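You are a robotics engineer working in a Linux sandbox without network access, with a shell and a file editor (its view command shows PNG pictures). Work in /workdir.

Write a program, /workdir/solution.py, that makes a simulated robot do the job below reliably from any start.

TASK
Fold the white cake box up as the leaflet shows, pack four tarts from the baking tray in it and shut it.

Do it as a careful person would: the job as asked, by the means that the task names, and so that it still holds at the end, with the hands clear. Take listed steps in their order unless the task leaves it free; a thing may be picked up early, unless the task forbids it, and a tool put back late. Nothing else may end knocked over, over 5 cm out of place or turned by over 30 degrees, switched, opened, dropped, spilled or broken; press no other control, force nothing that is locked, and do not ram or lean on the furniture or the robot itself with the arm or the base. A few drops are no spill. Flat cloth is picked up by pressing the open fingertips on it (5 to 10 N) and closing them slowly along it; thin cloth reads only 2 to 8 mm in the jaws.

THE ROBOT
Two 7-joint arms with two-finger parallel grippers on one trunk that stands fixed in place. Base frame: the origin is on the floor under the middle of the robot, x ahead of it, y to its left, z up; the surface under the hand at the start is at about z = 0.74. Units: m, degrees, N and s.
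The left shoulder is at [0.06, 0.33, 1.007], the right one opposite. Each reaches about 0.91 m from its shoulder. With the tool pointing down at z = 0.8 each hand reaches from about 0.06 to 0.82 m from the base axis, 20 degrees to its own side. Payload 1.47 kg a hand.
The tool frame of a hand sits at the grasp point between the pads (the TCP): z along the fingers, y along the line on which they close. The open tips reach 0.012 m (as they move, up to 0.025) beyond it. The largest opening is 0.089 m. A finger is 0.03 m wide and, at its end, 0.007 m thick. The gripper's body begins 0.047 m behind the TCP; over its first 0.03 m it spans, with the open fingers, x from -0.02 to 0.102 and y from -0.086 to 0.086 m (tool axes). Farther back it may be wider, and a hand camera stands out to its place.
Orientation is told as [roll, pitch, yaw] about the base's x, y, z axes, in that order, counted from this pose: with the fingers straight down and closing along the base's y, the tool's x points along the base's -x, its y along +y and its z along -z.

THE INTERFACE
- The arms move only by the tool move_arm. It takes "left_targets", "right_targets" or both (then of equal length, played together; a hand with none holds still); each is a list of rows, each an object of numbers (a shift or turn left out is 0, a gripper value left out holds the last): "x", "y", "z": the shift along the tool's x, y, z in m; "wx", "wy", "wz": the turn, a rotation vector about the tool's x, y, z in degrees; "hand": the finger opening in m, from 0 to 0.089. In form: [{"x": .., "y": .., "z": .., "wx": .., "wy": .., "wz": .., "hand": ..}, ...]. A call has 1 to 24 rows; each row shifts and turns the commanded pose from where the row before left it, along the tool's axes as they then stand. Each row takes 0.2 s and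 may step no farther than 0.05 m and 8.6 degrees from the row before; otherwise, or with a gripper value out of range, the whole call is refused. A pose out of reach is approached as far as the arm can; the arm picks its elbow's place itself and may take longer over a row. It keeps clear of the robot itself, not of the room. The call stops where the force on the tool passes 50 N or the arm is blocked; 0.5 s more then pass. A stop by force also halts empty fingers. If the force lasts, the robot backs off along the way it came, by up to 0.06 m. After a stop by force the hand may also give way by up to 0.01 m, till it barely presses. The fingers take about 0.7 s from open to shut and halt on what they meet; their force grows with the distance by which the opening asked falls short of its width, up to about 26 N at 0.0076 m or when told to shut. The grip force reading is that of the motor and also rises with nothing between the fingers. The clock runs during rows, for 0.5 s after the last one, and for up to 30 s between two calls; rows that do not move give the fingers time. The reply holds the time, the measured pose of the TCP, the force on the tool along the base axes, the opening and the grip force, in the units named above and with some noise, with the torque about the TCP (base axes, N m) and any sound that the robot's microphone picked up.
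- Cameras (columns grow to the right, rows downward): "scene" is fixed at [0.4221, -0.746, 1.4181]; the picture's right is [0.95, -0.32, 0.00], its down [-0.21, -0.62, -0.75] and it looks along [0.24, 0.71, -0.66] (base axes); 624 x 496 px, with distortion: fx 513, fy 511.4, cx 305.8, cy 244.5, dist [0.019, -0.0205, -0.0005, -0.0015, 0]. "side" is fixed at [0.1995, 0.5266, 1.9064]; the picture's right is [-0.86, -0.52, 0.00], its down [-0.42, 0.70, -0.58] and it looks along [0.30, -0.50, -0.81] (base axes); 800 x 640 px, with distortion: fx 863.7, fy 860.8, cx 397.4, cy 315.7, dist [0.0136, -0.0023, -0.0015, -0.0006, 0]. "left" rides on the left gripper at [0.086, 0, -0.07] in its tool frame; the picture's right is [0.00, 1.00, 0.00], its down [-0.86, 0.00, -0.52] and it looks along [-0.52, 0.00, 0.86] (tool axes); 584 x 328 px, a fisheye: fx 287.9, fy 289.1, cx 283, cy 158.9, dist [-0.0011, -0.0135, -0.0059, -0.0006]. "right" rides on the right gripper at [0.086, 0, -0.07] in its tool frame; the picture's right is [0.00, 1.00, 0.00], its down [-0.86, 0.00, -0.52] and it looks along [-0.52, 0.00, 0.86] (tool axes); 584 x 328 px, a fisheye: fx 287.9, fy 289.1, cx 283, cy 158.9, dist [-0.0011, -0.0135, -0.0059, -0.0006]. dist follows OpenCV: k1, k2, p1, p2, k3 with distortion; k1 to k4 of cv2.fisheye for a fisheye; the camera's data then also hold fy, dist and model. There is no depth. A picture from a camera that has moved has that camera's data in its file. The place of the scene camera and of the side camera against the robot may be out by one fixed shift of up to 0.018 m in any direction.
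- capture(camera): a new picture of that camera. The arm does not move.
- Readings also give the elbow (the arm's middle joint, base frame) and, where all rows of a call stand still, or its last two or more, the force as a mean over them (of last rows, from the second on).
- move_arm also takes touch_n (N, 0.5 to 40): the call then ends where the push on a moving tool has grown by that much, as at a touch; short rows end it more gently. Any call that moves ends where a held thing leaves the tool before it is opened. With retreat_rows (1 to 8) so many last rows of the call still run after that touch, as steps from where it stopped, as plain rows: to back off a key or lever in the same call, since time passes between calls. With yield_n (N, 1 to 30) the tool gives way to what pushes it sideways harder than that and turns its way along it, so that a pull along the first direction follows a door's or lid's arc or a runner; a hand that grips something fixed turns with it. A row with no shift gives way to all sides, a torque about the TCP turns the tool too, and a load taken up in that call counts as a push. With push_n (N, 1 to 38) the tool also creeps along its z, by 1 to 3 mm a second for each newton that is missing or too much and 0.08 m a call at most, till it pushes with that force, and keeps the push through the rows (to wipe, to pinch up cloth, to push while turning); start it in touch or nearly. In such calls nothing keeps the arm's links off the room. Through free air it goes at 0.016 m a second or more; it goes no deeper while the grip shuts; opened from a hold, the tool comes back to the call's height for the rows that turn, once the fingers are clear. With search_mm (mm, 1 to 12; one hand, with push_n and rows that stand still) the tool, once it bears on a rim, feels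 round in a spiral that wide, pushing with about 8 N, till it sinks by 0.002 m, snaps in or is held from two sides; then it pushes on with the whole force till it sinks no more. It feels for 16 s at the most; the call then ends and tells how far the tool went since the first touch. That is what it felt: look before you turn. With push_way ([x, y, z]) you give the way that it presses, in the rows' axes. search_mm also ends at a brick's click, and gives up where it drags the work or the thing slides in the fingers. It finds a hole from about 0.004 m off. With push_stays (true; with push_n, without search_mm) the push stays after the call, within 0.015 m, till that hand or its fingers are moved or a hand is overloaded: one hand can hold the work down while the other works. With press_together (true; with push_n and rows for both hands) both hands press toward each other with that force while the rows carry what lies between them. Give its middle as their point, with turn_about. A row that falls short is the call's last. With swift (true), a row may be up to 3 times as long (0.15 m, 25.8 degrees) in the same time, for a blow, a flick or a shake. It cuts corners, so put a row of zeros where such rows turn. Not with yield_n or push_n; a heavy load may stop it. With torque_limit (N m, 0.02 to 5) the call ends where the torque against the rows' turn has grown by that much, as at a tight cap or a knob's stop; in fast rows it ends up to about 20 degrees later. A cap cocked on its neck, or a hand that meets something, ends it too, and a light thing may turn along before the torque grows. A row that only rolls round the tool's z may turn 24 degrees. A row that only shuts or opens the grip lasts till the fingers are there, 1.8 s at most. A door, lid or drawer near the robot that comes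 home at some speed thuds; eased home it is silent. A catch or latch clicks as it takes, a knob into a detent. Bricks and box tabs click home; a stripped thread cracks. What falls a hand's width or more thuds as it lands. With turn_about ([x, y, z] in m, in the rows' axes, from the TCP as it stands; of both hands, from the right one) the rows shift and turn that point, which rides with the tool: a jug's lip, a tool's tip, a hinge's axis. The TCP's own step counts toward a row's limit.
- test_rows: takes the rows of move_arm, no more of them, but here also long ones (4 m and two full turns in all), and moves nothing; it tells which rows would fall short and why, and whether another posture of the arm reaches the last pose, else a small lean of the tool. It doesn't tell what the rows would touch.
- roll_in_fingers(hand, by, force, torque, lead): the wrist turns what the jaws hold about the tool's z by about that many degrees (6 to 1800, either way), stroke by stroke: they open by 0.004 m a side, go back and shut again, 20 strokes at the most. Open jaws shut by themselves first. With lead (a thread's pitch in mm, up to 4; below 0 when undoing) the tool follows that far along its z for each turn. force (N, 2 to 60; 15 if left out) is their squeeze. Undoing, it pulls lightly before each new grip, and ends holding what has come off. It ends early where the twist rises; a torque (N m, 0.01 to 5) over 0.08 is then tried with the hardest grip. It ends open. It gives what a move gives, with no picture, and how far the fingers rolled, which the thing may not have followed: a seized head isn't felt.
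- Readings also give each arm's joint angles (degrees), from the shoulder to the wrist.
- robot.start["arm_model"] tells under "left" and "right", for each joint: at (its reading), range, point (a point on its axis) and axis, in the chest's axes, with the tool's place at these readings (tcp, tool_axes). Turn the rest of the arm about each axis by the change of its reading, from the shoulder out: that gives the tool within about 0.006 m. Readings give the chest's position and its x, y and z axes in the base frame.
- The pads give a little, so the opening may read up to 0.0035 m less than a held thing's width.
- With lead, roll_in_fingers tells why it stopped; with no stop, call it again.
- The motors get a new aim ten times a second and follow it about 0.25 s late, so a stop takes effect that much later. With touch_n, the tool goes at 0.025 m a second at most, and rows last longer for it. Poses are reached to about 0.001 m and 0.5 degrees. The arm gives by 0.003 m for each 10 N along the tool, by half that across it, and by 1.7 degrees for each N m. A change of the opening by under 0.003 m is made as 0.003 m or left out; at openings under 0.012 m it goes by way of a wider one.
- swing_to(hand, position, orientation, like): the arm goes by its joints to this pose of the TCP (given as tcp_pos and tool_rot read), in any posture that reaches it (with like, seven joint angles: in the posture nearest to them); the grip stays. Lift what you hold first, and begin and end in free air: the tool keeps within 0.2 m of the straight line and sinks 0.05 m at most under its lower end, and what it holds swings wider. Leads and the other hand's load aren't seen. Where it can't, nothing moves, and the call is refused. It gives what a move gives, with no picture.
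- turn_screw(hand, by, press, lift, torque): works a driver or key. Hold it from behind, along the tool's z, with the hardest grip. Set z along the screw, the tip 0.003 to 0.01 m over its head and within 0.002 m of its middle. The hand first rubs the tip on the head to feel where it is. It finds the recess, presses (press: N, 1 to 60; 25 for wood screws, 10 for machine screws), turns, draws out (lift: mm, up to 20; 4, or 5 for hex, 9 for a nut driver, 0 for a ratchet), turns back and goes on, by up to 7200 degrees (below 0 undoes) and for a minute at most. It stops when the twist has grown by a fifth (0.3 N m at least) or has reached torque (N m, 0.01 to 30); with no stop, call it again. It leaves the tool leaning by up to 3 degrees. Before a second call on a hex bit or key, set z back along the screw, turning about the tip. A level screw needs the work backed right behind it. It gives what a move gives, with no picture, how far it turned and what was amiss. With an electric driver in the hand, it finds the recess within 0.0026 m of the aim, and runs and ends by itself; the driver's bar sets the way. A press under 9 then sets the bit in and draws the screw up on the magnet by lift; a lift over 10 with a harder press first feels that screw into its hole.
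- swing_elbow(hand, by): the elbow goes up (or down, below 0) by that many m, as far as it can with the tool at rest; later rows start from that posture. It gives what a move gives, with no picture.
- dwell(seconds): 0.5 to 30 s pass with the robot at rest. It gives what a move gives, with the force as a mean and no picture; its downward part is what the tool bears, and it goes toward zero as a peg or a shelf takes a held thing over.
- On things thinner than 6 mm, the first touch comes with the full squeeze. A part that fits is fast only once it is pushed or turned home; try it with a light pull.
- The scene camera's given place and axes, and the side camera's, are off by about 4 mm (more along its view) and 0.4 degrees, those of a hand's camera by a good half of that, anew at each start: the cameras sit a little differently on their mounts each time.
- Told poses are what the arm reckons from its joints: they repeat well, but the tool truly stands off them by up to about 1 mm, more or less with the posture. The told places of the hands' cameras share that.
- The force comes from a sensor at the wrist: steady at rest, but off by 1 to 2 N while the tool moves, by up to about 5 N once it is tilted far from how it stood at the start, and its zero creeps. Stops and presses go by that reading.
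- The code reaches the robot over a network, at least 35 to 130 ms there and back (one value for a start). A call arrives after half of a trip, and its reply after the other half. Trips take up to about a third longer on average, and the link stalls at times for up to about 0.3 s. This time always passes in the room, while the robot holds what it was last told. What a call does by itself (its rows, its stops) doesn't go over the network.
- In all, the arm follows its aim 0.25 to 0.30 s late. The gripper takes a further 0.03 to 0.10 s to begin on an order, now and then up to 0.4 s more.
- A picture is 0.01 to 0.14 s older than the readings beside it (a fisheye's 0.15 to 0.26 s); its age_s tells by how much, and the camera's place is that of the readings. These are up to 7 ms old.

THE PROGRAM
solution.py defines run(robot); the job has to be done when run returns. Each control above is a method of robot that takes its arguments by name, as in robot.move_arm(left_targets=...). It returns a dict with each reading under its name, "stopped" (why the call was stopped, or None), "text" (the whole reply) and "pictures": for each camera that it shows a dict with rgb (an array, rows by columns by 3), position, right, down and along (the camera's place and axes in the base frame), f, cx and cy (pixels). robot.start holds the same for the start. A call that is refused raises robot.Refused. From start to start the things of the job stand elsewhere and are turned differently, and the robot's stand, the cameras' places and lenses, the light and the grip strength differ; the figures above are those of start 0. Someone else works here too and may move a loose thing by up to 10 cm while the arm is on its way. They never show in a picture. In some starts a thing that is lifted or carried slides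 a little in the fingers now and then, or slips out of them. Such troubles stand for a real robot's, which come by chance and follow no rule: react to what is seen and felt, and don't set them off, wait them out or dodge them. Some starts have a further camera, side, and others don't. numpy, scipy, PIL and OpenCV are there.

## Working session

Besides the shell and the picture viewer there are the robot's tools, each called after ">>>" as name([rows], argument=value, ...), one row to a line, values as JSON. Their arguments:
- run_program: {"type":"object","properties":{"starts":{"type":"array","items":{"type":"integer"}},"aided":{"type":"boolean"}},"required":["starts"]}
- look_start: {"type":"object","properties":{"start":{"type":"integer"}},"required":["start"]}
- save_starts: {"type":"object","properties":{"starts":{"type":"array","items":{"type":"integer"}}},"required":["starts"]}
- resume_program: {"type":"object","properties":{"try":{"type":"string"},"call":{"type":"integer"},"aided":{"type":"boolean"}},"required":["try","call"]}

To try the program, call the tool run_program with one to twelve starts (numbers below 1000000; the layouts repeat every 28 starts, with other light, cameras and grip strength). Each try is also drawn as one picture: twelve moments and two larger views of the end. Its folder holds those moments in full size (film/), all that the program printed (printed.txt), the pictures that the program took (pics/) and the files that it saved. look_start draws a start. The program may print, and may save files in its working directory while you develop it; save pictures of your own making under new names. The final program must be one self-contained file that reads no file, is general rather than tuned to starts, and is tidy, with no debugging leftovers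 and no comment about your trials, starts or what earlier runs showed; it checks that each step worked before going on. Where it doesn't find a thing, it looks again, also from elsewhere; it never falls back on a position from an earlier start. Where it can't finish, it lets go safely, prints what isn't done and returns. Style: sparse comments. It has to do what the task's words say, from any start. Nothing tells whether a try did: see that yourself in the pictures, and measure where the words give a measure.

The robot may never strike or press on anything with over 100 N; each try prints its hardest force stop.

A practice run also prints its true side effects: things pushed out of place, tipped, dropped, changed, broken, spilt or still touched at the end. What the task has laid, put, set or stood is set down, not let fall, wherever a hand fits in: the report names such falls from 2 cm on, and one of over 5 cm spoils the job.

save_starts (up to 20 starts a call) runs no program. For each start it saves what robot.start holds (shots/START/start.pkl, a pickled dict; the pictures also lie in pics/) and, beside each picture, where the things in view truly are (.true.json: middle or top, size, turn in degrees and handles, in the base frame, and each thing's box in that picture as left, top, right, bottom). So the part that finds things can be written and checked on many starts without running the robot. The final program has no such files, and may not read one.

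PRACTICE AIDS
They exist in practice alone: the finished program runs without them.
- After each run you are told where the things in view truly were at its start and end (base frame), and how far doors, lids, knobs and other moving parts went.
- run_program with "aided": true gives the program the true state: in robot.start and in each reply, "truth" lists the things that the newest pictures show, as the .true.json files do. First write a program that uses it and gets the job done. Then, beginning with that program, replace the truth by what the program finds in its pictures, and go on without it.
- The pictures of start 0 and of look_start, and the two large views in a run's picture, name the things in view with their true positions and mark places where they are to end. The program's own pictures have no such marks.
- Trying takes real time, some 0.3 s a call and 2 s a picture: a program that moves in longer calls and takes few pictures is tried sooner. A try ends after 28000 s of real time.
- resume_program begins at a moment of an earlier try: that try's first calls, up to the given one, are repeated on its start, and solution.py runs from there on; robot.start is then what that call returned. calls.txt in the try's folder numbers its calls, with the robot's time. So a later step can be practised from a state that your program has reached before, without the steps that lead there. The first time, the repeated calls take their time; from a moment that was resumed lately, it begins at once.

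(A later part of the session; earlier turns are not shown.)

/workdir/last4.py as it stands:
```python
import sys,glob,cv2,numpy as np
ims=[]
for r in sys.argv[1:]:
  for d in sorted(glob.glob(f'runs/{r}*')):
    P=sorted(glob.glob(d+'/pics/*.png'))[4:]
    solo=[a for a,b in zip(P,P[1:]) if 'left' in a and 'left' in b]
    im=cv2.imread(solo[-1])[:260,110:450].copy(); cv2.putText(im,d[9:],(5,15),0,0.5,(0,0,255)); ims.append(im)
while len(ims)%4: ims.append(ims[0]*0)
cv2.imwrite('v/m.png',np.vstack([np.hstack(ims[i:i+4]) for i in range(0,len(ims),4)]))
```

>>> run_program(starts=[5024,5025,5026,5027,5028,5029,5030,5031,5032,5033,5034,5035])

```text
start 5024: the program ran to its end; ended at 687 s after 430 calls; force stops 0; side effects: none; picture: runs/080_start5024/film.png
truly, at the start (base frame, m): white cake box middle [0.661, -0.148, 0.74], turned 175.0 degrees; tart middle [0.721, 0.157, 0.755], turned 75.0 degrees; white cake box inside top [0.661, -0.149, 0.741], turned 175.0 degrees; tart middle [0.639, 0.254, 0.755], turned 35.0 degrees; tart middle [0.728, 0.247, 0.755], turned 115.0 degrees; tart middle [0.631, 0.165, 0.755], turned -5.0 degrees; white cake box right side middle [0.558, -0.139, 0.74], turned to 0.0 degrees (shut 90.0, open 0.0); white cake box right back ear middle [0.549, -0.246, 0.74], turned to 0.0 degrees (shut 90.0, open 0.0); white cake box right front ear middle [0.568, -0.029, 0.74], turned to -0.0 degrees (shut 90.0, open 0.0); white cake box right lid wing middle [0.55, -0.353, 0.74], turned to 0.0 degrees (shut 90.0, open 0.0); white cake box back wall middle [0.652, -0.256, 0.74], turned to -0.0 degrees (shut 90.0, open 0.0); baking tray middle [0.68, 0.206, 0.742], turned -5.0 degrees; white cake box front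 wall middle [0.67, -0.04, 0.74], turned to -0.0 degrees (shut 90.0, open 0.0); white cake box wall top middle [0.672, -0.015, 0.74], turned to -0.0 degrees (shut 90.0, open 0.0); white cake box inner wall middle [0.674, 0.009, 0.74], turned to 0.0 degrees (shut 90.0, open 0.0); white cake box lid middle [0.643, -0.358, 0.74], turned to 0.0 degrees (shut 90.0, open 0.0)
truly, at the end (base frame, m): white cake box middle [0.457, -0.103, 0.74], turned 180.0 degrees; tart middle [0.424, -0.14, 0.754], turned -5.0 degrees; white cake box inside top [0.457, -0.105, 0.741], turned 180.0 degrees; tart middle [0.49, -0.14, 0.754], turned 36.0 degrees; tart middle [0.423, -0.071, 0.754], turned 72.0 degrees; tart middle [0.49, -0.071, 0.754], turned 116.0 degrees; white cake box wall top middle [0.457, -0.02, 0.783], turned to 88.7 degrees (shut 90.0, open 0.0); white cake box lid middle [0.457, -0.111, 0.783], turned to 92.9 degrees (shut 90.0, open 0.0); white cake box lid flap middle [0.457, -0.028, 0.765], turned to 86.4 degrees (shut 90.0, open 0.0); white cake box back wall middle [0.457, -0.191, 0.761], turned to 87.0 degrees (shut 90.0, open 0.0); white cake box front wall middle [0.457, -0.017, 0.761], turned to 89.3 degrees (shut 90.0, open 0.0); white cake box inner wall middle [0.457, -0.024, 0.762], turned to 90.4 degrees (shut 90.0, open 0.0); white cake box right back ear middle [0.4, -0.187, 0.761], turned to 89.3 degrees (shut 90.0, open 0.0); white cake box left back ear middle [0.515, -0.187, 0.761], turned to 89.3 degrees (shut 90.0, open 0.0); white cake box right front ear middle [0.403, -0.02, 0.762], turned to 89.5 degrees (shut 90.0, open 0.0); white cake box left front ear middle [0.512, -0.02, 0.762], turned to 89.5 degrees (shut 90.0, open 0.0)
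truly, parts that move: white cake box right side turns from 90 (shut) to 0 (open) degrees: 0 at the start, 0 to 137.2 on the way, 89.1 at the end; white cake box right back ear turns from 90 (shut) to 0 (open) degrees: 0 at the start, -5.2 to 172 on the way, 89.3 at the end; white cake box right front ear turns from 90 (shut) to 0 (open) degrees: -0 at the start, -5.2 to 145.6 on the way, 89.5 at the end; white cake box right lid wing turns from 90 (shut) to 0 (open) degrees: 0 at the start, 0 to 172 on the way, 91 at the end; white cake box back wall turns from 90 (shut) to 0 (open) degrees: -0 at the start, -2.1 to 90.6 on the way, 87 at the end; white cake box front wall turns from 90 (shut) to 0 (open) degrees: -0 at the start, -0 to 90.7 on the way, 89.3 at the end; white cake box wall top turns from 90 (shut) to 0 (open) degrees: -0 at the start, -0 to 98.8 on the way, 88.7 at the end; white cake box inner wall turns from 90 (shut) to 0 (open) degrees: 0 at the start, 0 to 108.3 on the way, 90.4 at the end
The box is folded, holds four tarts and is shut.

start 5025: the program ran to its end; ended at 707 s after 418 calls; force stops 0; side effects: none; picture: runs/080_start5025/film.png
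truly, at the start (base frame, m): white cake box middle [0.634, -0.183, 0.736], turned -164.0 degrees; tart middle [0.56, 0.194, 0.751], turned 49.0 degrees; white cake box inside top [0.634, -0.185, 0.737], turned -164.0 degrees; tart middle [0.649, 0.208, 0.751], turned 129.0 degrees; tart middle [0.663, 0.119, 0.751], turned 89.0 degrees; tart middle [0.574, 0.105, 0.751], turned 9.0 degrees; white cake box right front ear middle [0.504, -0.106, 0.736], turned to -0.0 degrees (shut 90.0, open 0.0); white cake box right side middle [0.535, -0.212, 0.736], turned to 0.0 degrees (shut 90.0, open 0.0); white cake box front wall middle [0.604, -0.079, 0.736], turned to -0.0 degrees (shut 90.0, open 0.0); white cake box wall top middle [0.597, -0.055, 0.736], turned to -0.0 degrees (shut 90.0, open 0.0); white cake box right back ear middle [0.565, -0.315, 0.736], turned to 0.0 degrees (shut 90.0, open 0.0); white cake box inner wall middle [0.59, -0.032, 0.736], turned to 0.0 degrees (shut 90.0, open 0.0); yellow napkin middle [0.641, 0.521, 0.75], its own corners [[0.527, 0.57, 0.739], [0.56, 0.482, 0.735], [0.695, 0.423, 0.737], [0.675, 0.578, 0.739]], 33% lying open; white cake box back wall middle [0.664, -0.287, 0.736], turned to -0.0 degrees (shut 90.0, open 0.0); white cake box left front ear middle [0.702, -0.049, 0.736], turned to -0.0 degrees (shut 90.0, open 0.0); white cake box left side middle [0.733, -0.155, 0.736], turned to 0.0 degrees (shut 90.0, open 0.0)
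truly, at the end (base frame, m): white cake box middle [0.456, -0.104, 0.736], turned 180.0 degrees; tart middle [0.423, -0.138, 0.75], turned 13.0 degrees; white cake box inside top [0.456, -0.106, 0.737], turned 180.0 degrees; tart middle [0.491, -0.139, 0.75], turned 47.0 degrees; tart middle [0.423, -0.072, 0.75], turned 94.0 degrees; tart middle [0.49, -0.074, 0.75], turned 127.0 degrees; white cake box wall top middle [0.456, -0.021, 0.779], turned to 89.5 degrees (shut 90.0, open 0.0); white cake box lid middle [0.456, -0.111, 0.779], turned to 93.0 degrees (shut 90.0, open 0.0); white cake box lid flap middle [0.456, -0.029, 0.761], turned to 86.4 degrees (shut 90.0, open 0.0); white cake box back wall middle [0.456, -0.192, 0.757], turned to 87.0 degrees (shut 90.0, open 0.0); white cake box front wall middle [0.456, -0.017, 0.757], turned to 89.3 degrees (shut 90.0, open 0.0); white cake box inner wall middle [0.456, -0.025, 0.758], turned to 89.6 degrees (shut 90.0, open 0.0); white cake box left back ear middle [0.513, -0.188, 0.758], turned to 89.3 degrees (shut 90.0, open 0.0); white cake box right back ear middle [0.398, -0.188, 0.758], turned to 89.3 degrees (shut 90.0, open 0.0); white cake box left front ear middle [0.511, -0.021, 0.758], turned to 89.5 degrees (shut 90.0, open 0.0); white cake box right front ear middle [0.402, -0.021, 0.758], turned to 89.5 degrees (shut 90.0, open 0.0)
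truly, parts that move: white cake box right front ear turns from 90 (shut) to 0 (open) degrees: -0 at the start, -4.4 to 144.8 on the way, 89.5 at the end; white cake box right side turns from 90 (shut) to 0 (open) degrees: 0 at the start, 0 to 136.6 on the way, 89.2 at the end; white cake box front wall turns from 90 (shut) to 0 (open) degrees: -0 at the start, -0 to 90.6 on the way, 89.3 at the end; white cake box wall top turns from 90 (shut) to 0 (open) degrees: -0 at the start, -0 to 98.9 on the way, 89.5 at the end; white cake box right back ear turns from 90 (shut) to 0 (open) degrees: 0 at the start, -4.4 to 170.5 on the way, 89.3 at the end; white cake box inner wall turns from 90 (shut) to 0 (open) degrees: 0 at the start, 0 to 109 on the way, 89.6 at the end; white cake box back wall turns from 90 (shut) to 0 (open) degrees: -0 at the start, -2 to 90.6 on the way, 87 at the end; white cake box left front ear turns from 90 (shut) to 0 (open) degrees: -0 at the start, -0.2 to 146.7 on the way, 89.5 at the end
The box is folded, holds four tarts and is shut.

start 5026: the program ran to its end; ended at 670 s after 420 calls; force stops 0; side effects: none; picture: runs/080_start5026/film.png
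truly, at the start (base frame, m): white cake box middle [0.576, -0.234, 0.748], turned 161.0 degrees; tart middle [0.739, 0.122, 0.763], turned 52.0 degrees; white cake box inside top [0.575, -0.236, 0.749], turned 161.0 degrees; tart middle [0.655, 0.088, 0.763], turned 12.0 degrees; tart middle [0.704, 0.205, 0.763], turned -28.0 degrees; tart middle [0.621, 0.171, 0.763], turned -68.0 degrees; baking tray middle [0.68, 0.147, 0.75], turned -68.0 degrees; white cake box right side middle [0.478, -0.201, 0.748], turned to 0.0 degrees (shut 90.0, open 0.0); white cake box right front ear middle [0.514, -0.096, 0.748], turned to -0.0 degrees (shut 90.0, open 0.0); white cake box right back ear middle [0.443, -0.302, 0.748], turned to 0.0 degrees (shut 90.0, open 0.0); yellow napkin middle [0.67, 0.418, 0.762], its own corners [[0.56, 0.475, 0.75], [0.587, 0.384, 0.747], [0.716, 0.316, 0.749], [0.708, 0.472, 0.751]], 33% lying open; white cake box front wall middle [0.611, -0.131, 0.748], turned to -0.0 degrees (shut 90.0, open 0.0); white cake box wall top middle [0.619, -0.108, 0.748], turned to -0.0 degrees (shut 90.0, open 0.0); white cake box inner wall middle [0.627, -0.085, 0.748], turned to 0.0 degrees (shut 90.0, open 0.0); white cake box back wall middle [0.54, -0.336, 0.748], turned to -0.0 degrees (shut 90.0, open 0.0); white cake box right lid wing middle [0.418, -0.406, 0.748], turned to 0.0 degrees (shut 90.0, open 0.0)
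truly, at the end (base frame, m): white cake box middle [0.457, -0.103, 0.748], turned 180.0 degrees; tart middle [0.425, -0.136, 0.762], turned -68.0 degrees; white cake box inside top [0.457, -0.105, 0.749], turned 180.0 degrees; tart middle [0.491, -0.138, 0.762], turned 13.0 degrees; tart middle [0.425, -0.072, 0.762], turned -30.0 degrees; tart middle [0.49, -0.072, 0.762], turned 112.0 degrees; white cake box wall top middle [0.458, -0.02, 0.791], turned to 88.3 degrees (shut 90.0, open 0.0); white cake box lid middle [0.457, -0.11, 0.791], turned to 92.9 degrees (shut 90.0, open 0.0); white cake box lid flap middle [0.458, -0.028, 0.774], turned to 86.5 degrees (shut 90.0, open 0.0); white cake box back wall middle [0.456, -0.191, 0.769], turned to 87.0 degrees (shut 90.0, open 0.0); white cake box front wall middle [0.458, -0.016, 0.769], turned to 89.3 degrees (shut 90.0, open 0.0); white cake box inner wall middle [0.458, -0.023, 0.77], turned to 90.8 degrees (shut 90.0, open 0.0); white cake box right back ear middle [0.399, -0.186, 0.769], turned to 89.3 degrees (shut 90.0, open 0.0); white cake box left back ear middle [0.514, -0.187, 0.769], turned to 89.3 degrees (shut 90.0, open 0.0); white cake box right front ear middle [0.403, -0.019, 0.77], turned to 89.5 degrees (shut 90.0, open 0.0); white cake box left front ear middle [0.512, -0.02, 0.77], turned to 89.5 degrees (shut 90.0, open 0.0)
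truly, parts that move: white cake box right side turns from 90 (shut) to 0 (open) degrees: 0 at the start, 0 to 137.6 on the way, 89.1 at the end; white cake box right front ear turns from 90 (shut) to 0 (open) degrees: -0 at the start, -6.2 to 146.7 on the way, 89.5 at the end; white cake box right back ear turns from 90 (shut) to 0 (open) degrees: 0 at the start, -6.2 to 170.7 on the way, 89.3 at the end; white cake box front wall turns from 90 (shut) to 0 (open) degrees: -0 at the start, -0 to 90.6 on the way, 89.3 at the end; white cake box wall top turns from 90 (shut) to 0 (open) degrees: -0 at the start, -0 to 99.2 on the way, 88.3 at the end; white cake box inner wall turns from 90 (shut) to 0 (open) degrees: 0 at the start, 0 to 108.6 on the way, 90.8 at the end; white cake box back wall turns from 90 (shut) to 0 (open) degrees: -0 at the start, -2.1 to 90.6 on the way, 87 at the end; white cake box right lid wing turns from 90 (shut) to 0 (open) degrees: 0 at the start, 0 to 172 on the way, 91.5 at the end
The box is folded, holds four tarts and is shut.

start 5027: the program ran to its end; ended at 691 s after 421 calls; force stops 0; side effects: none; picture: runs/080_start5027/film.png
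truly, at the start (base frame, m): white cake box middle [0.653, -0.244, 0.747], turned -170.0 degrees; tart middle [0.699, 0.235, 0.763], turned -138.0 degrees; white cake box inside top [0.653, -0.246, 0.749], turned -170.0 degrees; tart middle [0.76, 0.168, 0.763], turned -98.0 degrees; tart middle [0.633, 0.174, 0.763], turned -58.0 degrees; tart middle [0.693, 0.107, 0.763], turned -18.0 degrees; white cake box right front ear middle [0.531, -0.154, 0.747], turned to -0.0 degrees (shut 90.0, open 0.0); white cake box right side middle [0.551, -0.263, 0.747], turned to 0.0 degrees (shut 90.0, open 0.0); white cake box front wall middle [0.633, -0.137, 0.747], turned to -0.0 degrees (shut 90.0, open 0.0); white cake box wall top middle [0.628, -0.113, 0.747], turned to -0.0 degrees (shut 90.0, open 0.0); white cake box inner wall middle [0.624, -0.089, 0.747], turned to 0.0 degrees (shut 90.0, open 0.0); white cake box right back ear middle [0.571, -0.368, 0.747], turned to 0.0 degrees (shut 90.0, open 0.0); white cake box back wall middle [0.672, -0.35, 0.747], turned to -0.0 degrees (shut 90.0, open 0.0); baking tray middle [0.696, 0.171, 0.75], turned -138.0 degrees; white cake box left front ear middle [0.734, -0.117, 0.747], turned to -0.0 degrees (shut 90.0, open 0.0); white cake box left side middle [0.754, -0.225, 0.747], turned to 0.0 degrees (shut 90.0, open 0.0)
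truly, at the end (base frame, m): white cake box middle [0.456, -0.102, 0.747], turned 180.0 degrees; tart middle [0.422, -0.137, 0.762], turned -58.0 degrees; white cake box inside top [0.456, -0.103, 0.749], turned 180.0 degrees; tart middle [0.488, -0.137, 0.762], turned -18.0 degrees; tart middle [0.423, -0.069, 0.762], turned -137.0 degrees; tart middle [0.489, -0.071, 0.762], turned -37.0 degrees; white cake box wall top middle [0.456, -0.018, 0.791], turned to 90.6 degrees (shut 90.0, open 0.0); white cake box lid middle [0.456, -0.109, 0.79], turned to 92.9 degrees (shut 90.0, open 0.0); white cake box lid flap middle [0.456, -0.026, 0.773], turned to 86.5 degrees (shut 90.0, open 0.0); white cake box back wall middle [0.455, -0.189, 0.769], turned to 87.0 degrees (shut 90.0, open 0.0); white cake box front wall middle [0.456, -0.015, 0.769], turned to 89.3 degrees (shut 90.0, open 0.0); white cake box inner wall middle [0.456, -0.022, 0.769], turned to 88.5 degrees (shut 90.0, open 0.0); white cake box right back ear middle [0.398, -0.185, 0.769], turned to 89.3 degrees (shut 90.0, open 0.0); white cake box left back ear middle [0.513, -0.185, 0.769], turned to 89.3 degrees (shut 90.0, open 0.0); white cake box left front ear middle [0.511, -0.018, 0.769], turned to 89.5 degrees (shut 90.0, open 0.0); white cake box right front ear middle [0.402, -0.018, 0.769], turned to 89.5 degrees (shut 90.0, open 0.0)
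truly, parts that move: white cake box right front ear turns from 90 (shut) to 0 (open) degrees: -0 at the start, -5.3 to 147.1 on the way, 89.5 at the end; white cake box right side turns from 90 (shut) to 0 (open) degrees: 0 at the start, 0 to 137.1 on the way, 89.4 at the end; white cake box front wall turns from 90 (shut) to 0 (open) degrees: -0 at the start, -0 to 90.7 on the way, 89.3 at the end; white cake box wall top turns from 90 (shut) to 0 (open) degrees: -0 at the start, -0.1 to 99.1 on the way, 90.6 at the end; white cake box inner wall turns from 90 (shut) to 0 (open) degrees: 0 at the start, 0 to 108.2 on the way, 88.5 at the end; white cake box right back ear turns from 90 (shut) to 0 (open) degrees: 0 at the start, -5.3 to 171.6 on the way, 89.3 at the end; white cake box back wall turns from 90 (shut) to 0 (open) degrees: -0 at the start, -2 to 90.6 on the way, 87 at the end; white cake box left front ear turns from 90 (shut) to 0 (open) degrees: -0 at the start, -1.3 to 144.7 on the way, 89.5 at the end
The box is folded, holds four tarts and is shut.

start 5028: the program ran to its end; ended at 702 s after 427 calls; force stops 0; side effects: none; picture: runs/080_start5028/film.png
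truly, at the start (base frame, m): white cake box middle [0.618, -0.151, 0.749], turned 163.0 degrees; tart middle [0.659, 0.171, 0.764], turned 128.0 degrees; white cake box inside top [0.618, -0.153, 0.75], turned 163.0 degrees; tart middle [0.751, 0.258, 0.764], turned 168.0 degrees; tart middle [0.749, 0.168, 0.764], turned 88.0 degrees; tart middle [0.661, 0.261, 0.764], turned -152.0 degrees; white cake box right side middle [0.52, -0.121, 0.749], turned to 0.0 degrees (shut 90.0, open 0.0); white cake box right back ear middle [0.488, -0.224, 0.749], turned to 0.0 degrees (shut 90.0, open 0.0); white cake box right front ear middle [0.552, -0.015, 0.749], turned to -0.0 degrees (shut 90.0, open 0.0); white cake box right lid wing middle [0.466, -0.328, 0.749], turned to 0.0 degrees (shut 90.0, open 0.0); white cake box back wall middle [0.586, -0.254, 0.749], turned to -0.0 degrees (shut 90.0, open 0.0); yellow napkin middle [0.657, 0.485, 0.763], its own corners [[0.543, 0.533, 0.751], [0.577, 0.445, 0.748], [0.712, 0.387, 0.75], [0.69, 0.542, 0.752]], 33% lying open; white cake box front wall middle [0.65, -0.047, 0.749], turned to -0.0 degrees (shut 90.0, open 0.0)
truly, at the end (base frame, m): white cake box middle [0.455, -0.104, 0.749], turned -180.0 degrees; tart middle [0.425, -0.139, 0.763], turned 128.0 degrees; white cake box inside top [0.455, -0.106, 0.75], turned -180.0 degrees; tart middle [0.491, -0.139, 0.763], turned -152.0 degrees; tart middle [0.422, -0.072, 0.763], turned 147.0 degrees; tart middle [0.488, -0.073, 0.763], turned 170.0 degrees; white cake box wall top middle [0.455, -0.021, 0.792], turned to 88.6 degrees (shut 90.0, open 0.0); white cake box lid middle [0.455, -0.111, 0.792], turned to 92.9 degrees (shut 90.0, open 0.0);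 white cake box lid flap middle [0.455, -0.029, 0.775], turned to 86.5 degrees (shut 90.0, open 0.0); white cake box back wall middle [0.455, -0.192, 0.77], turned to 87.0 degrees (shut 90.0, open 0.0); white cake box front wall middle [0.455, -0.017, 0.77], turned to 89.3 degrees (shut 90.0, open 0.0); white cake box inner wall middle [0.455, -0.025, 0.771], turned to 90.5 degrees (shut 90.0, open 0.0); white cake box right back ear middle [0.398, -0.188, 0.77], turned to 89.3 degrees (shut 90.0, open 0.0); white cake box left back ear middle [0.513, -0.188, 0.77], turned to 89.3 degrees (shut 90.0, open 0.0); white cake box left front ear middle [0.51, -0.021, 0.771], turned to 89.5 degrees (shut 90.0, open 0.0); white cake box right front ear middle [0.4, -0.021, 0.771], turned to 89.5 degrees (shut 90.0, open 0.0)
truly, parts that move: white cake box right side turns from 90 (shut) to 0 (open) degrees: 0 at the start, 0 to 137.2 on the way, 89.1 at the end; white cake box right back ear turns from 90 (shut) to 0 (open) degrees: 0 at the start, -5.5 to 171.1 on the way, 89.3 at the end; white cake box right front ear turns from 90 (shut) to 0 (open) degrees: -0 at the start, -5.5 to 145.6 on the way, 89.5 at the end; white cake box right lid wing turns from 90 (shut) to 0 (open) degrees: 0 at the start, 0 to 172 on the way, 91.8 at the end; white cake box back wall turns from 90 (shut) to 0 (open) degrees: -0 at the start, -2 to 90.6 on the way, 87 at the end; white cake box front wall turns from 90 (shut) to 0 (open) degrees: -0 at the start, -0 to 90.6 on the way, 89.3 at the end; white cake box lid turns from 90 (shut) to 0 (open) degrees: 0 at the start, -1.6 to 93 on the way, 92.9 at the end; white cake box left back ear turns from 90 (shut) to 0 (open) degrees: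 0 at the start, -0.5 to 169.8 on the way, 89.3 at the end
The box is folded, holds four tarts and is shut.

start 5029: the program ran to its end; ended at 682 s after 419 calls; force stops 0; side effects: none; picture: runs/080_start5029/film.png
truly, at the start (base frame, m): white cake box middle [0.69, -0.139, 0.742], turned 152.0 degrees; tart middle [0.651, 0.26, 0.757], turned -117.0 degrees; white cake box inside top [0.689, -0.141, 0.743], turned 152.0 degrees; tart middle [0.711, 0.148, 0.757], turned -157.0 degrees; tart middle [0.737, 0.234, 0.757], turned 163.0 degrees; tart middle [0.625, 0.174, 0.757], turned -77.0 degrees; white cake box right back ear middle [0.549, -0.186, 0.742], turned to 0.0 degrees (shut 90.0, open 0.0); baking tray middle [0.681, 0.204, 0.744], turned 163.0 degrees; white cake box right lid wing middle [0.506, -0.284, 0.742], turned to 0.0 degrees (shut 90.0, open 0.0); white cake box right side middle [0.599, -0.091, 0.742], turned to 0.0 degrees (shut 90.0, open 0.0); white cake box lid middle [0.59, -0.326, 0.742], turned to 0.0 degrees (shut 90.0, open 0.0); white cake box back wall middle [0.639, -0.235, 0.742], turned to -0.0 degrees (shut 90.0, open 0.0); yellow napkin middle [0.677, 0.502, 0.756], its own corners [[0.559, 0.539, 0.745], [0.601, 0.454, 0.741], [0.741, 0.41, 0.743], [0.705, 0.562, 0.745]], 33% lying open; white cake box lid flap middle [0.544, -0.412, 0.742], turned to 0.0 degrees (shut 90.0, open 0.0); white cake box right front ear middle [0.651, 0.006, 0.742], turned to -0.0 degrees (shut 90.0, open 0.0); white cake box left lid wing middle [0.671, -0.372, 0.742], turned to 0.0 degrees (shut 90.0, open 0.0)
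truly, at the end (base frame, m): white cake box middle [0.457, -0.104, 0.742], turned 180.0 degrees; tart middle [0.425, -0.138, 0.756], turned -78.0 degrees; white cake box inside top [0.457, -0.106, 0.743], turned 180.0 degrees; tart middle [0.49, -0.14, 0.756], turned -159.0 degrees; tart middle [0.426, -0.073, 0.756], turned -117.0 degrees; tart middle [0.491, -0.072, 0.756], turned 162.0 degrees; white cake box wall top middle [0.457, -0.021, 0.785], turned to 88.9 degrees (shut 90.0, open 0.0); white cake box lid middle [0.457, -0.111, 0.785], turned to 93.0 degrees (shut 90.0, open 0.0); white cake box lid flap middle [0.457, -0.029, 0.767], turned to 86.4 degrees (shut 90.0, open 0.0); white cake box back wall middle [0.456, -0.192, 0.763], turned to 87.1 degrees (shut 90.0, open 0.0); white cake box front wall middle [0.458, -0.017, 0.763], turned to 89.3 degrees (shut 90.0, open 0.0); white cake box inner wall middle [0.457, -0.024, 0.764], turned to 90.2 degrees (shut 90.0, open 0.0); white cake box right back ear middle [0.399, -0.187, 0.764], turned to 89.3 degrees (shut 90.0, open 0.0); white cake box left back ear middle [0.514, -0.188, 0.764], turned to 89.3 degrees (shut 90.0, open 0.0); white cake box right front ear middle [0.403, -0.02, 0.764], turned to 89.5 degrees (shut 90.0, open 0.0); white cake box left front ear middle [0.512, -0.021, 0.764], turned to 89.5 degrees (shut 90.0, open 0.0)
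truly, parts that move: white cake box right back ear turns from 90 (shut) to 0 (open) degrees: 0 at the start, -6.4 to 172 on the way, 89.3 at the end; white cake box right lid wing turns from 90 (shut) to 0 (open) degrees: 0 at the start, 0 to 172 on the way, 91.4 at the end; white cake box right side turns from 90 (shut) to 0 (open) degrees: 0 at the start, 0 to 137.6 on the way, 89.1 at the end; white cake box lid turns from 90 (shut) to 0 (open) degrees: 0 at the start, -1.1 to 93 on the way, 93 at the end; white cake box back wall turns from 90 (shut) to 0 (open) degrees: -0 at the start, -2 to 90.6 on the way, 87.1 at the end; white cake box lid flap turns from 90 (shut) to 0 (open) degrees: 0 at the start, -19.6 to 113.2 on the way, 86.4 at the end; white cake box right front ear turns from 90 (shut) to 0 (open) degrees: -0 at the start, -6.5 to 144.9 on the way, 89.5 at the end; white cake box left lid wing turns from 90 (shut) to 0 (open) degrees: 0 at the start, 0 to 172 on the way, 90.2 at the end
The box is folded, holds four tarts and is shut.

start 5030: the program ran to its end; ended at 715 s after 436 calls; force stops 0; side effects: none; picture: runs/080_start5030/film.png
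truly, at the start (base frame, m): white cake box middle [0.619, -0.133, 0.74], turned 146.0 degrees; tart middle [0.766, 0.197, 0.755], turned 126.0 degrees; white cake box inside top [0.618, -0.134, 0.741], turned 146.0 degrees; tart middle [0.64, 0.218, 0.755], turned -114.0 degrees; tart middle [0.693, 0.145, 0.755], turned 166.0 degrees; tart middle [0.713, 0.27, 0.755], turned -154.0 degrees; white cake box right back ear middle [0.474, -0.164, 0.74], turned to 0.0 degrees (shut 90.0, open 0.0); white cake box right side middle [0.534, -0.075, 0.74], turned to 0.0 degrees (shut 90.0, open 0.0); white cake box right lid wing middle [0.421, -0.257, 0.74], turned to 0.0 degrees (shut 90.0, open 0.0); white cake box back wall middle [0.558, -0.222, 0.74], turned to -0.0 degrees (shut 90.0, open 0.0); white cake box lid middle [0.5, -0.307, 0.74], turned to 0.0 degrees (shut 90.0, open 0.0); white cake box right front ear middle [0.597, 0.016, 0.74], turned to -0.0 degrees (shut 90.0, open 0.0); baking tray middle [0.703, 0.207, 0.742], turned 126.0 degrees; white cake box left back ear middle [0.643, -0.28, 0.74], turned to 0.0 degrees (shut 90.0, open 0.0); white cake box lid flap middle [0.444, -0.389, 0.74], turned to 0.0 degrees (shut 90.0, open 0.0); white cake box front wall middle [0.68, -0.044, 0.74], turned to -0.0 degrees (shut 90.0, open 0.0)
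truly, at the end (base frame, m): white cake box middle [0.458, -0.104, 0.74], turned 180.0 degrees; tart middle [0.426, -0.14, 0.754], turned -113.0 degrees; white cake box inside top [0.458, -0.106, 0.741], turned 180.0 degrees; tart middle [0.492, -0.137, 0.754], turned 166.0 degrees; tart middle [0.424, -0.072, 0.754], turned -155.0 degrees; tart middle [0.492, -0.073, 0.754], turned -174.0 degrees; white cake box wall top middle [0.458, -0.02, 0.783], turned to 85.3 degrees (shut 90.0, open 0.0); white cake box lid middle [0.458, -0.111, 0.783], turned to 92.7 degrees (shut 90.0, open 0.0); white cake box lid flap middle [0.458, -0.029, 0.766], turned to 86.5 degrees (shut 90.0, open 0.0); white cake box back wall middle [0.458, -0.192, 0.762], turned to 87.0 degrees (shut 90.0, open 0.0); white cake box front wall middle [0.458, -0.017, 0.762], turned to 89.3 degrees (shut 90.0, open 0.0); white cake box inner wall middle [0.458, -0.024, 0.762], turned to 93.9 degrees (shut 90.0, open 0.0); white cake box right back ear middle [0.401, -0.187, 0.762], turned to 89.3 degrees (shut 90.0, open 0.0); white cake box left back ear middle [0.516, -0.187, 0.762], turned to 89.3 degrees (shut 90.0, open 0.0); white cake box right front ear middle [0.404, -0.02, 0.762], turned to 89.5 degrees (shut 90.0, open 0.0); white cake box left front ear middle [0.513, -0.02, 0.762], turned to 89.5 degrees (shut 90.0, open 0.0)
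truly, parts that move: white cake box right back ear turns from 90 (shut) to 0 (open) degrees: 0 at the start, -5.2 to 172 on the way, 89.3 at the end; white cake box right side turns from 90 (shut) to 0 (open) degrees: 0 at the start, 0 to 137.1 on the way, 88.9 at the end; white cake box right lid wing turns from 90 (shut) to 0 (open) degrees: 0 at the start, 0 to 172 on the way, 91.8 at the end; white cake box back wall turns from 90 (shut) to 0 (open) degrees: -0 at the start, -2 to 90.6 on the way, 87 at the end; white cake box lid turns from 90 (shut) to 0 (open) degrees: 0 at the start, -0.9 to 92.8 on the way, 92.7 at the end; white cake box right front ear turns from 90 (shut) to 0 (open) degrees: -0 at the start, -5.2 to 146 on the way, 89.5 at the end; white cake box left back ear turns from 90 (shut) to 0 (open) degrees: 0 at the start, -1.7 to 168.7 on the way, 89.3 at the end; white cake box lid flap turns from 90 (shut) to 0 (open) degrees: 0 at the start, -11.5 to 110.7 on the way, 86.5 at the end
The box is folded, holds four tarts and is shut.

start 5031: the program ran to its end; ended at 684 s after 426 calls; force stops 0; side effects: none; picture: runs/080_start5031/film.png
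truly, at the start (base frame, m): white cake box middle [0.661, -0.205, 0.746], turned 176.0 degrees; tart middle [0.635, 0.276, 0.762], turned -144.0 degrees; white cake box inside top [0.661, -0.207, 0.748], turned 176.0 degrees; tart middle [0.572, 0.212, 0.762], turned -104.0 degrees; tart middle [0.636, 0.149, 0.762], turned 176.0 degrees; tart middle [0.699, 0.214, 0.762], turned 136.0 degrees; baking tray middle [0.635, 0.213, 0.749], turned 136.0 degrees; white cake box right front ear middle [0.566, -0.088, 0.746], turned to -0.0 degrees (shut 90.0, open 0.0); white cake box right side middle [0.558, -0.198, 0.746], turned to 0.0 degrees (shut 90.0, open 0.0); white cake box right back ear middle [0.551, -0.305, 0.746], turned to 0.0 degrees (shut 90.0, open 0.0); white cake box inner wall middle [0.672, -0.048, 0.746], turned to 0.0 degrees (shut 90.0, open 0.0); yellow napkin middle [0.615, 0.467, 0.76], its own corners [[0.498, 0.51, 0.749], [0.536, 0.423, 0.745], [0.674, 0.372, 0.748], [0.646, 0.526, 0.749]], 33% lying open; white cake box wall top middle [0.67, -0.072, 0.746], turned to -0.0 degrees (shut 90.0, open 0.0); white cake box front wall middle [0.668, -0.097, 0.746], turned to -0.0 degrees (shut 90.0, open 0.0)
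truly, at the end (base frame, m): white cake box middle [0.456, -0.102, 0.746], turned 180.0 degrees; tart middle [0.423, -0.136, 0.761], turned -106.0 degrees; white cake box inside top [0.456, -0.104, 0.748], turned 180.0 degrees; tart middle [0.49, -0.139, 0.761], turned 175.0 degrees; tart middle [0.424, -0.072, 0.761], turned -147.0 degrees; tart middle [0.489, -0.071, 0.761], turned 135.0 degrees; white cake box wall top middle [0.456, -0.019, 0.789], turned to 88.4 degrees (shut 90.0, open 0.0); white cake box lid middle [0.455, -0.109, 0.789], turned to 92.9 degrees (shut 90.0, open 0.0); white cake box lid flap middle [0.456, -0.027, 0.772], turned to 86.4 degrees (shut 90.0, open 0.0); white cake box front wall middle [0.456, -0.015, 0.768], turned to 89.3 degrees (shut 90.0, open 0.0); white cake box inner wall middle [0.456, -0.023, 0.768], turned to 90.7 degrees (shut 90.0, open 0.0); white cake box back wall middle [0.455, -0.19, 0.768], turned to 87.0 degrees (shut 90.0, open 0.0); white cake box left front ear middle [0.511, -0.019, 0.768], turned to 89.5 degrees (shut 90.0, open 0.0); white cake box right front ear middle [0.401, -0.019, 0.768], turned to 89.5 degrees (shut 90.0, open 0.0); white cake box left back ear middle [0.513, -0.186, 0.768], turned to 89.3 degrees (shut 90.0, open 0.0); white cake box right back ear middle [0.398, -0.186, 0.768], turned to 89.3 degrees (shut 90.0, open 0.0)
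truly, parts that move: white cake box right front ear turns from 90 (shut) to 0 (open) degrees: -0 at the start, -4 to 144.4 on the way, 89.5 at the end; white cake box right side turns from 90 (shut) to 0 (open) degrees: 0 at the start, 0 to 136.6 on the way, 89.1 at the end; white cake box right back ear turns from 90 (shut) to 0 (open) degrees: 0 at the start, -4 to 171 on the way, 89.3 at the end; white cake box inner wall turns from 90 (shut) to 0 (open) degrees: 0 at the start, 0 to 108.5 on the way, 90.7 at the end; white cake box wall top turns from 90 (shut) to 0 (open) degrees: -0 at the start, -0 to 99.1 on the way, 88.4 at the end; white cake box front wall turns from 90 (shut) to 0 (open) degrees: -0 at the start, -0 to 90.6 on the way, 89.3 at the end; white cake box back wall turns from 90 (shut) to 0 (open) degrees: -0 at the start, -2.1 to 90.6 on the way, 87 at the end; white cake box right lid wing turns from 90 (shut) to 0 (open) degrees: 0 at the start, 0 to 172 on the way, 90.7 at the end
The box is folded, holds four tarts and is shut.

start 5032: the program ran to its end; ended at 686 s after 426 calls; force stops 0; side effects: none; picture: runs/080_start5032/film.png
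truly, at the start (base frame, m): white cake box middle [0.631, -0.171, 0.742], turned -163.0 degrees; tart middle [0.64, 0.098, 0.757], turned -17.0 degrees; white cake box inside top [0.632, -0.172, 0.743], turned -163.0 degrees; tart middle [0.726, 0.071, 0.757], turned 63.0 degrees; tart middle [0.753, 0.157, 0.757], turned 103.0 degrees; tart middle [0.667, 0.184, 0.757], turned 23.0 degrees; white cake box right front ear middle [0.501, -0.095, 0.742], turned to -0.0 degrees (shut 90.0, open 0.0); white cake box right side middle [0.533, -0.201, 0.742], turned to 0.0 degrees (shut 90.0, open 0.0); white cake box front wall middle [0.6, -0.067, 0.742], turned to -0.0 degrees (shut 90.0, open 0.0); white cake box wall top middle [0.592, -0.043, 0.742], turned to -0.0 degrees (shut 90.0, open 0.0); white cake box inner wall middle [0.585, -0.02, 0.742], turned to 0.0 degrees (shut 90.0, open 0.0); yellow napkin middle [0.654, 0.419, 0.756], its own corners [[0.538, 0.463, 0.745], [0.575, 0.376, 0.741], [0.712, 0.323, 0.743], [0.686, 0.477, 0.745]], 33% lying open; white cake box right back ear middle [0.564, -0.303, 0.742], turned to 0.0 degrees (shut 90.0, open 0.0); baking tray middle [0.697, 0.127, 0.744], turned -17.0 degrees; white cake box left front ear middle [0.698, -0.035, 0.742], turned to -0.0 degrees (shut 90.0, open 0.0); white cake box back wall middle [0.663, -0.274, 0.742], turned to -0.0 degrees (shut 90.0, open 0.0)
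truly, at the end (base frame, m): white cake box middle [0.458, -0.105, 0.742], turned -180.0 degrees; tart middle [0.423, -0.141, 0.756], turned -14.0 degrees; white cake box inside top [0.458, -0.106, 0.743], turned -180.0 degrees; tart middle [0.491, -0.14, 0.756], turned 21.0 degrees; tart middle [0.424, -0.075, 0.756], turned 123.0 degrees; tart middle [0.489, -0.072, 0.756], turned 163.0 degrees; white cake box wall top middle [0.457, -0.021, 0.785], turned to 84.3 degrees (shut 90.0, open 0.0); white cake box lid middle [0.458, -0.112, 0.785], turned to 92.8 degrees (shut 90.0, open 0.0); white cake box lid flap middle [0.457, -0.029, 0.768], turned to 86.6 degrees (shut 90.0, open 0.0); white cake box back wall middle [0.458, -0.192, 0.763], turned to 87.0 degrees (shut 90.0, open 0.0); white cake box front wall middle [0.457, -0.018, 0.763], turned to 89.3 degrees (shut 90.0, open 0.0); white cake box inner wall middle [0.457, -0.025, 0.764], turned to 94.7 degrees (shut 90.0, open 0.0); white cake box left back ear middle [0.516, -0.188, 0.764], turned to 89.3 degrees (shut 90.0, open 0.0); white cake box right back ear middle [0.401, -0.188, 0.764], turned to 89.3 degrees (shut 90.0, open 0.0); white cake box right front ear middle [0.403, -0.022, 0.764], turned to 89.5 degrees (shut 90.0, open 0.0); white cake box left front ear middle [0.512, -0.021, 0.764], turned to 89.5 degrees (shut 90.0, open 0.0)
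truly, parts that move: white cake box right front ear turns from 90 (shut) to 0 (open) degrees: -0 at the start, -4.5 to 145.8 on the way, 89.5 at the end; white cake box right side turns from 90 (shut) to 0 (open) degrees: 0 at the start, 0 to 136.7 on the way, 89 at the end; white cake box front wall turns from 90 (shut) to 0 (open) degrees: -0 at the start, -0 to 90.7 on the way, 89.3 at the end; white cake box wall top turns from 90 (shut) to 0 (open) degrees: -0 at the start, -0 to 88.3 on the way, 84.3 at the end; white cake box inner wall turns from 90 (shut) to 0 (open) degrees: 0 at the start, 0 to 109.4 on the way, 94.7 at the end; white cake box right back ear turns from 90 (shut) to 0 (open) degrees: 0 at the start, -4.4 to 171 on the way, 89.3 at the end; white cake box left front ear turns from 90 (shut) to 0 (open) degrees: -0 at the start, -1.4 to 143.5 on the way, 89.5 at the end; white cake box back wall turns from 90 (shut) to 0 (open) degrees: -0 at the start, -2.1 to 90.6 on the way, 87 at the end
The box is folded, holds four tarts and is shut.

start 5033: the program ran to its end; ended at 722 s after 458 calls; force stops 0; side effects: none; picture: runs/080_start5033/film.png
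truly, at the start (base frame, m): white cake box middle [0.653, -0.21, 0.748], turned 52.0 degrees; tart middle [0.705, 0.224, 0.763], turned 169.0 degrees; white cake box inside top [0.651, -0.209, 0.75], turned 52.0 degrees; tart middle [0.687, 0.136, 0.763], turned -151.0 degrees; tart middle [0.599, 0.153, 0.763], turned -71.0 degrees; tart middle [0.616, 0.242, 0.763], turned -111.0 degrees; white cake box lid flap middle [0.409, -0.019, 0.748], turned to 0.0 degrees (shut 90.0, open 0.0); white cake box right lid wing middle [0.542, -0.004, 0.748], turned to 0.0 degrees (shut 90.0, open 0.0); baking tray middle [0.652, 0.189, 0.751], turned 169.0 degrees; white cake box left lid wing middle [0.426, -0.152, 0.748], turned to 0.0 degrees (shut 90.0, open 0.0); white cake box left back ear middle [0.505, -0.225, 0.748], turned to 0.0 degrees (shut 90.0, open 0.0); white cake box lid middle [0.486, -0.08, 0.748], turned to 0.0 degrees (shut 90.0, open 0.0); white cake box back wall middle [0.568, -0.143, 0.748], turned to -0.0 degrees (shut 90.0, open 0.0); white cake box left side middle [0.589, -0.291, 0.748], turned to 0.0 degrees (shut 90.0, open 0.0); white cake box right back ear middle [0.632, -0.063, 0.748], turned to 0.0 degrees (shut 90.0, open 0.0); yellow napkin middle [0.662, 0.437, 0.762], its own corners [[0.544, 0.478, 0.751], [0.584, 0.392, 0.747], [0.722, 0.343, 0.749], [0.691, 0.496, 0.751]], 33% lying open
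truly, at the end (base frame, m): white cake box middle [0.457, -0.106, 0.748], turned -180.0 degrees; tart middle [0.423, -0.142, 0.762], turned -71.0 degrees; white cake box inside top [0.457, -0.107, 0.75], turned -180.0 degrees; tart middle [0.489, -0.142, 0.762], turned -151.0 degrees; tart middle [0.423, -0.075, 0.762], turned -110.0 degrees; tart middle [0.489, -0.076, 0.762], turned 171.0 degrees; white cake box wall top middle [0.457, -0.022, 0.791], turned to 88.8 degrees (shut 90.0, open 0.0); white cake box lid middle [0.457, -0.113, 0.791], turned to 93.0 degrees (shut 90.0, open 0.0); white cake box lid flap middle [0.457, -0.03, 0.774], turned to 86.4 degrees (shut 90.0, open 0.0); white cake box back wall middle [0.458, -0.193, 0.77], turned to 87.0 degrees (shut 90.0, open 0.0); white cake box front wall middle [0.457, -0.019, 0.77], turned to 89.3 degrees (shut 90.0, open 0.0); white cake box inner wall middle [0.457, -0.026, 0.77], turned to 90.3 degrees (shut 90.0, open 0.0); white cake box right back ear middle [0.4, -0.189, 0.77], turned to 89.3 degrees (shut 90.0, open 0.0); white cake box left back ear middle [0.515, -0.189, 0.77], turned to 89.3 degrees (shut 90.0, open 0.0); white cake box right front ear middle [0.402, -0.022, 0.77], turned to 89.5 degrees (shut 90.0, open 0.0); white cake box left front ear middle [0.511, -0.022, 0.77], turned to 89.5 degrees (shut 90.0, open 0.0)
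truly, parts that move: white cake box lid flap turns from 90 (shut) to 0 (open) degrees: 0 at the start, -9.4 to 109.9 on the way, 86.4 at the end; white cake box right lid wing turns from 90 (shut) to 0 (open) degrees: 0 at the start, -0.1 to 172 on the way, 90.6 at the end; white cake box left lid wing turns from 90 (shut) to 0 (open) degrees: 0 at the start, 0 to 172 on the way, 90.5 at the end; white cake box left back ear turns from 90 (shut) to 0 (open) degrees: 0 at the start, -0.2 to 167.5 on the way, 89.3 at the end; white cake box lid turns from 90 (shut) to 0 (open) degrees: 0 at the start, -1.2 to 93 on the way, 93 at the end; white cake box back wall turns from 90 (shut) to 0 (open) degrees: -0 at the start, -2.1 to 90.6 on the way, 87 at the end; white cake box left side turns from 90 (shut) to 0 (open) degrees: 0 at the start, 0 to 134.3 on the way, 89.1 at the end; white cake box right back ear turns from 90 (shut) to 0 (open) degrees: 0 at the start, -4.1 to 171.8 on the way, 89.3 at the end
The box is folded, holds four tarts and is shut.

start 5034: the program ran to its end; ended at 667 s after 417 calls; force stops 0; side effects: none; picture: runs/080_start5034/film.png
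truly, at the start (base frame, m): white cake box middle [0.609, -0.195, 0.739], turned -176.0 degrees; tart middle [0.564, 0.132, 0.754], turned -54.0 degrees; white cake box inside top [0.609, -0.197, 0.74], turned -176.0 degrees; tart middle [0.69, 0.111, 0.754], turned 66.0 degrees; tart middle [0.637, 0.185, 0.754], turned -14.0 degrees; tart middle [0.616, 0.059, 0.754], turned 26.0 degrees; white cake box right side middle [0.506, -0.203, 0.739], turned to 0.0 degrees (shut 90.0, open 0.0); white cake box right front ear middle [0.497, -0.093, 0.739], turned to -0.0 degrees (shut 90.0, open 0.0); white cake box right back ear middle [0.514, -0.311, 0.739], turned to 0.0 degrees (shut 90.0, open 0.0); baking tray middle [0.627, 0.122, 0.741], turned -54.0 degrees; white cake box front wall middle [0.6, -0.087, 0.739], turned to -0.0 degrees (shut 90.0, open 0.0); white cake box wall top middle [0.598, -0.063, 0.739], turned to -0.0 degrees (shut 90.0, open 0.0); white cake box inner wall middle [0.596, -0.038, 0.739], turned to 0.0 degrees (shut 90.0, open 0.0); white cake box back wall middle [0.617, -0.303, 0.739], turned to -0.0 degrees (shut 90.0, open 0.0); white cake box right lid wing middle [0.532, -0.416, 0.739], turned to 0.0 degrees (shut 90.0, open 0.0); white cake box left side middle [0.711, -0.187, 0.739], turned to 0.0 degrees (shut 90.0, open 0.0)
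truly, at the end (base frame, m): white cake box middle [0.457, -0.099, 0.739], turned 180.0 degrees; tart middle [0.426, -0.135, 0.753], turned -55.0 degrees; white cake box inside top [0.456, -0.101, 0.74], turned 180.0 degrees; tart middle [0.492, -0.135, 0.753], turned 25.0 degrees; tart middle [0.426, -0.068, 0.753], turned -14.0 degrees; tart middle [0.492, -0.069, 0.753], turned 67.0 degrees; white cake box wall top middle [0.457, -0.016, 0.782], turned to 91.5 degrees (shut 90.0, open 0.0); white cake box lid middle [0.456, -0.106, 0.782], turned to 93.1 degrees (shut 90.0, open 0.0); white cake box lid flap middle [0.457, -0.024, 0.764], turned to 86.3 degrees (shut 90.0, open 0.0); white cake box back wall middle [0.456, -0.187, 0.76], turned to 87.1 degrees (shut 90.0, open 0.0); white cake box front wall middle [0.457, -0.012, 0.76], turned to 89.3 degrees (shut 90.0, open 0.0); white cake box inner wall middle [0.457, -0.019, 0.76], turned to 87.5 degrees (shut 90.0, open 0.0); white cake box right back ear middle [0.399, -0.183, 0.76], turned to 89.3 degrees (shut 90.0, open 0.0); white cake box left back ear middle [0.514, -0.183, 0.76], turned to 89.3 degrees (shut 90.0, open 0.0); white cake box left front ear middle [0.511, -0.016, 0.761], turned to 89.5 degrees (shut 90.0, open 0.0); white cake box right front ear middle [0.402, -0.016, 0.76], turned to 89.5 degrees (shut 90.0, open 0.0)
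truly, parts that move: white cake box right side turns from 90 (shut) to 0 (open) degrees: 0 at the start, 0 to 137.2 on the way, 89.6 at the end; white cake box right front ear turns from 90 (shut) to 0 (open) degrees: -0 at the start, -5.4 to 145.3 on the way, 89.5 at the end; white cake box right back ear turns from 90 (shut) to 0 (open) degrees: 0 at the start, -5.4 to 172 on the way, 89.3 at the end; white cake box front wall turns from 90 (shut) to 0 (open) degrees: -0 at the start, -0 to 90.7 on the way, 89.3 at the end; white cake box wall top turns from 90 (shut) to 0 (open) degrees: -0 at the start, -0.1 to 98.7 on the way, 91.5 at the end; white cake box inner wall turns from 90 (shut) to 0 (open) degrees: 0 at the start, 0 to 108.5 on the way, 87.5 at the end; white cake box back wall turns from 90 (shut) to 0 (open) degrees: -0 at the start, -2 to 90.6 on the way, 87.1 at the end; white cake box right lid wing turns from 90 (shut) to 0 (open) degrees: 0 at the start, 0 to 172 on the way, 92.1 at the end
The box is folded, holds four tarts and is shut.

start 5035: the program ran to its end; ended at 664 s after 421 calls; force stops 0; side effects: none; picture: runs/080_start5035/film.png
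truly, at the start (base frame, m): white cake box middle [0.624, -0.262, 0.749], turned 170.0 degrees; tart middle [0.582, 0.162, 0.764], turned -99.0 degrees; white cake box inside top [0.623, -0.263, 0.75], turned 170.0 degrees; tart middle [0.584, 0.072, 0.764], turned -59.0 degrees; tart middle [0.674, 0.074, 0.764], turned -139.0 degrees; tart middle [0.672, 0.164, 0.764], turned -179.0 degrees; white cake box right front ear middle [0.542, -0.135, 0.749], turned to -0.0 degrees (shut 90.0, open 0.0); white cake box right side middle [0.522, -0.243, 0.749], turned to 0.0 degrees (shut 90.0, open 0.0); baking tray middle [0.628, 0.118, 0.751], turned -179.0 degrees; white cake box front wall middle [0.643, -0.155, 0.749], turned to -0.0 degrees (shut 90.0, open 0.0); white cake box wall top middle [0.647, -0.13, 0.749], turned to -0.0 degrees (shut 90.0, open 0.0); white cake box right back ear middle [0.503, -0.349, 0.749], turned to 0.0 degrees (shut 90.0, open 0.0); white cake box inner wall middle [0.651, -0.106, 0.749], turned to 0.0 degrees (shut 90.0, open 0.0); yellow napkin middle [0.618, 0.376, 0.763], its own corners [[0.502, 0.42, 0.752], [0.538, 0.333, 0.748], [0.675, 0.28, 0.75], [0.649, 0.434, 0.752]], 33% lying open; white cake box back wall middle [0.604, -0.368, 0.749], turned to -0.0 degrees (shut 90.0, open 0.0); white cake box left front ear middle [0.744, -0.171, 0.749], turned to -0.0 degrees (shut 90.0, open 0.0)
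truly, at the end (base frame, m): white cake box middle [0.457, -0.101, 0.749], turned 180.0 degrees; tart middle [0.424, -0.135, 0.763], turned -58.0 degrees; white cake box inside top [0.457, -0.103, 0.75], turned 180.0 degrees; tart middle [0.424, -0.071, 0.763], turned -137.0 degrees; tart middle [0.491, -0.07, 0.763], turned -179.0 degrees; white cake box wall top middle [0.457, -0.017, 0.792], turned to 91.3 degrees (shut 90.0, open 0.0); white cake box lid middle [0.457, -0.108, 0.792], turned to 93.0 degrees (shut 90.0, open 0.0); white cake box lid flap middle [0.457, -0.026, 0.775], turned to 86.4 degrees (shut 90.0, open 0.0); white cake box back wall middle [0.457, -0.189, 0.771], turned to 87.0 degrees (shut 90.0, open 0.0); white cake box front wall middle [0.457, -0.014, 0.771], turned to 89.3 degrees (shut 90.0, open 0.0); white cake box inner wall middle [0.457, -0.021, 0.771], turned to 87.8 degrees (shut 90.0, open 0.0); white cake box right back ear middle [0.4, -0.184, 0.771], turned to 89.3 degrees (shut 90.0, open 0.0); white cake box left back ear middle [0.514, -0.185, 0.771], turned to 89.3 degrees (shut 90.0, open 0.0); white cake box right front ear middle [0.403, -0.017, 0.771], turned to 89.5 degrees (shut 90.0, open 0.0); white cake box left front ear middle [0.512, -0.018, 0.771], turned to 89.5 degrees (shut 90.0, open 0.0); white cake box right lid wing middle [0.38, -0.105, 0.775], turned to 91.1 degrees (shut 90.0, open 0.0)
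truly, parts that move: white cake box right front ear turns from 90 (shut) to 0 (open) degrees: -0 at the start, -5.5 to 144.5 on the way, 89.5 at the end; white cake box right side turns from 90 (shut) to 0 (open) degrees: 0 at the start, 0 to 137.2 on the way, 89.6 at the end; white cake box front wall turns from 90 (shut) to 0 (open) degrees: -0 at the start, -0 to 90.6 on the way, 89.3 at the end; white cake box wall top turns from 90 (shut) to 0 (open) degrees: -0 at the start, -0.1 to 98.7 on the way, 91.3 at the end; white cake box right back ear turns from 90 (shut) to 0 (open) degrees: 0 at the start, -5.5 to 171.1 on the way, 89.3 at the end; white cake box inner wall turns from 90 (shut) to 0 (open) degrees: 0 at the start, 0 to 108.8 on the way, 87.8 at the end; white cake box back wall turns from 90 (shut) to 0 (open) degrees: -0 at the start, -2.1 to 90.6 on the way, 87 at the end; white cake box left front ear turns from 90 (shut) to 0 (open) degrees: -0 at the start, -1.4 to 142.7 on the way, 89.5 at the end
The box is folded, holds four tarts and is shut.
```

```bash
cd /workdir && cp solution.py final_080.py && rm -rf src_080 && cp -r src src_080 && python3 last4.py 080 && wc -l solution.py && for d in runs/080_*; do echo $d; cat $d/printed.txt; done
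```

```text
1417 solution.py
runs/080_start5024
The box is folded, holds four tarts and is shut.
runs/080_start5025
The box is folded, holds four tarts and is shut.
runs/080_start5026
The box is folded, holds four tarts and is shut.
runs/080_start5027
The box is folded, holds four tarts and is shut.
runs/080_start5028
The box is folded, holds four tarts and is shut.
runs/080_start5029
The box is folded, holds four tarts and is shut.
runs/080_start5030
The box is folded, holds four tarts and is shut.
runs/080_start5031
The box is folded, holds four tarts and is shut.
runs/080_start5032
The box is folded, holds four tarts and is shut.
runs/080_start5033
The box is folded, holds four tarts and is shut.
runs/080_start5034
The box is folded, holds four tarts and is shut.
runs/080_start5035
The box is folded, holds four tarts and is shut.
```

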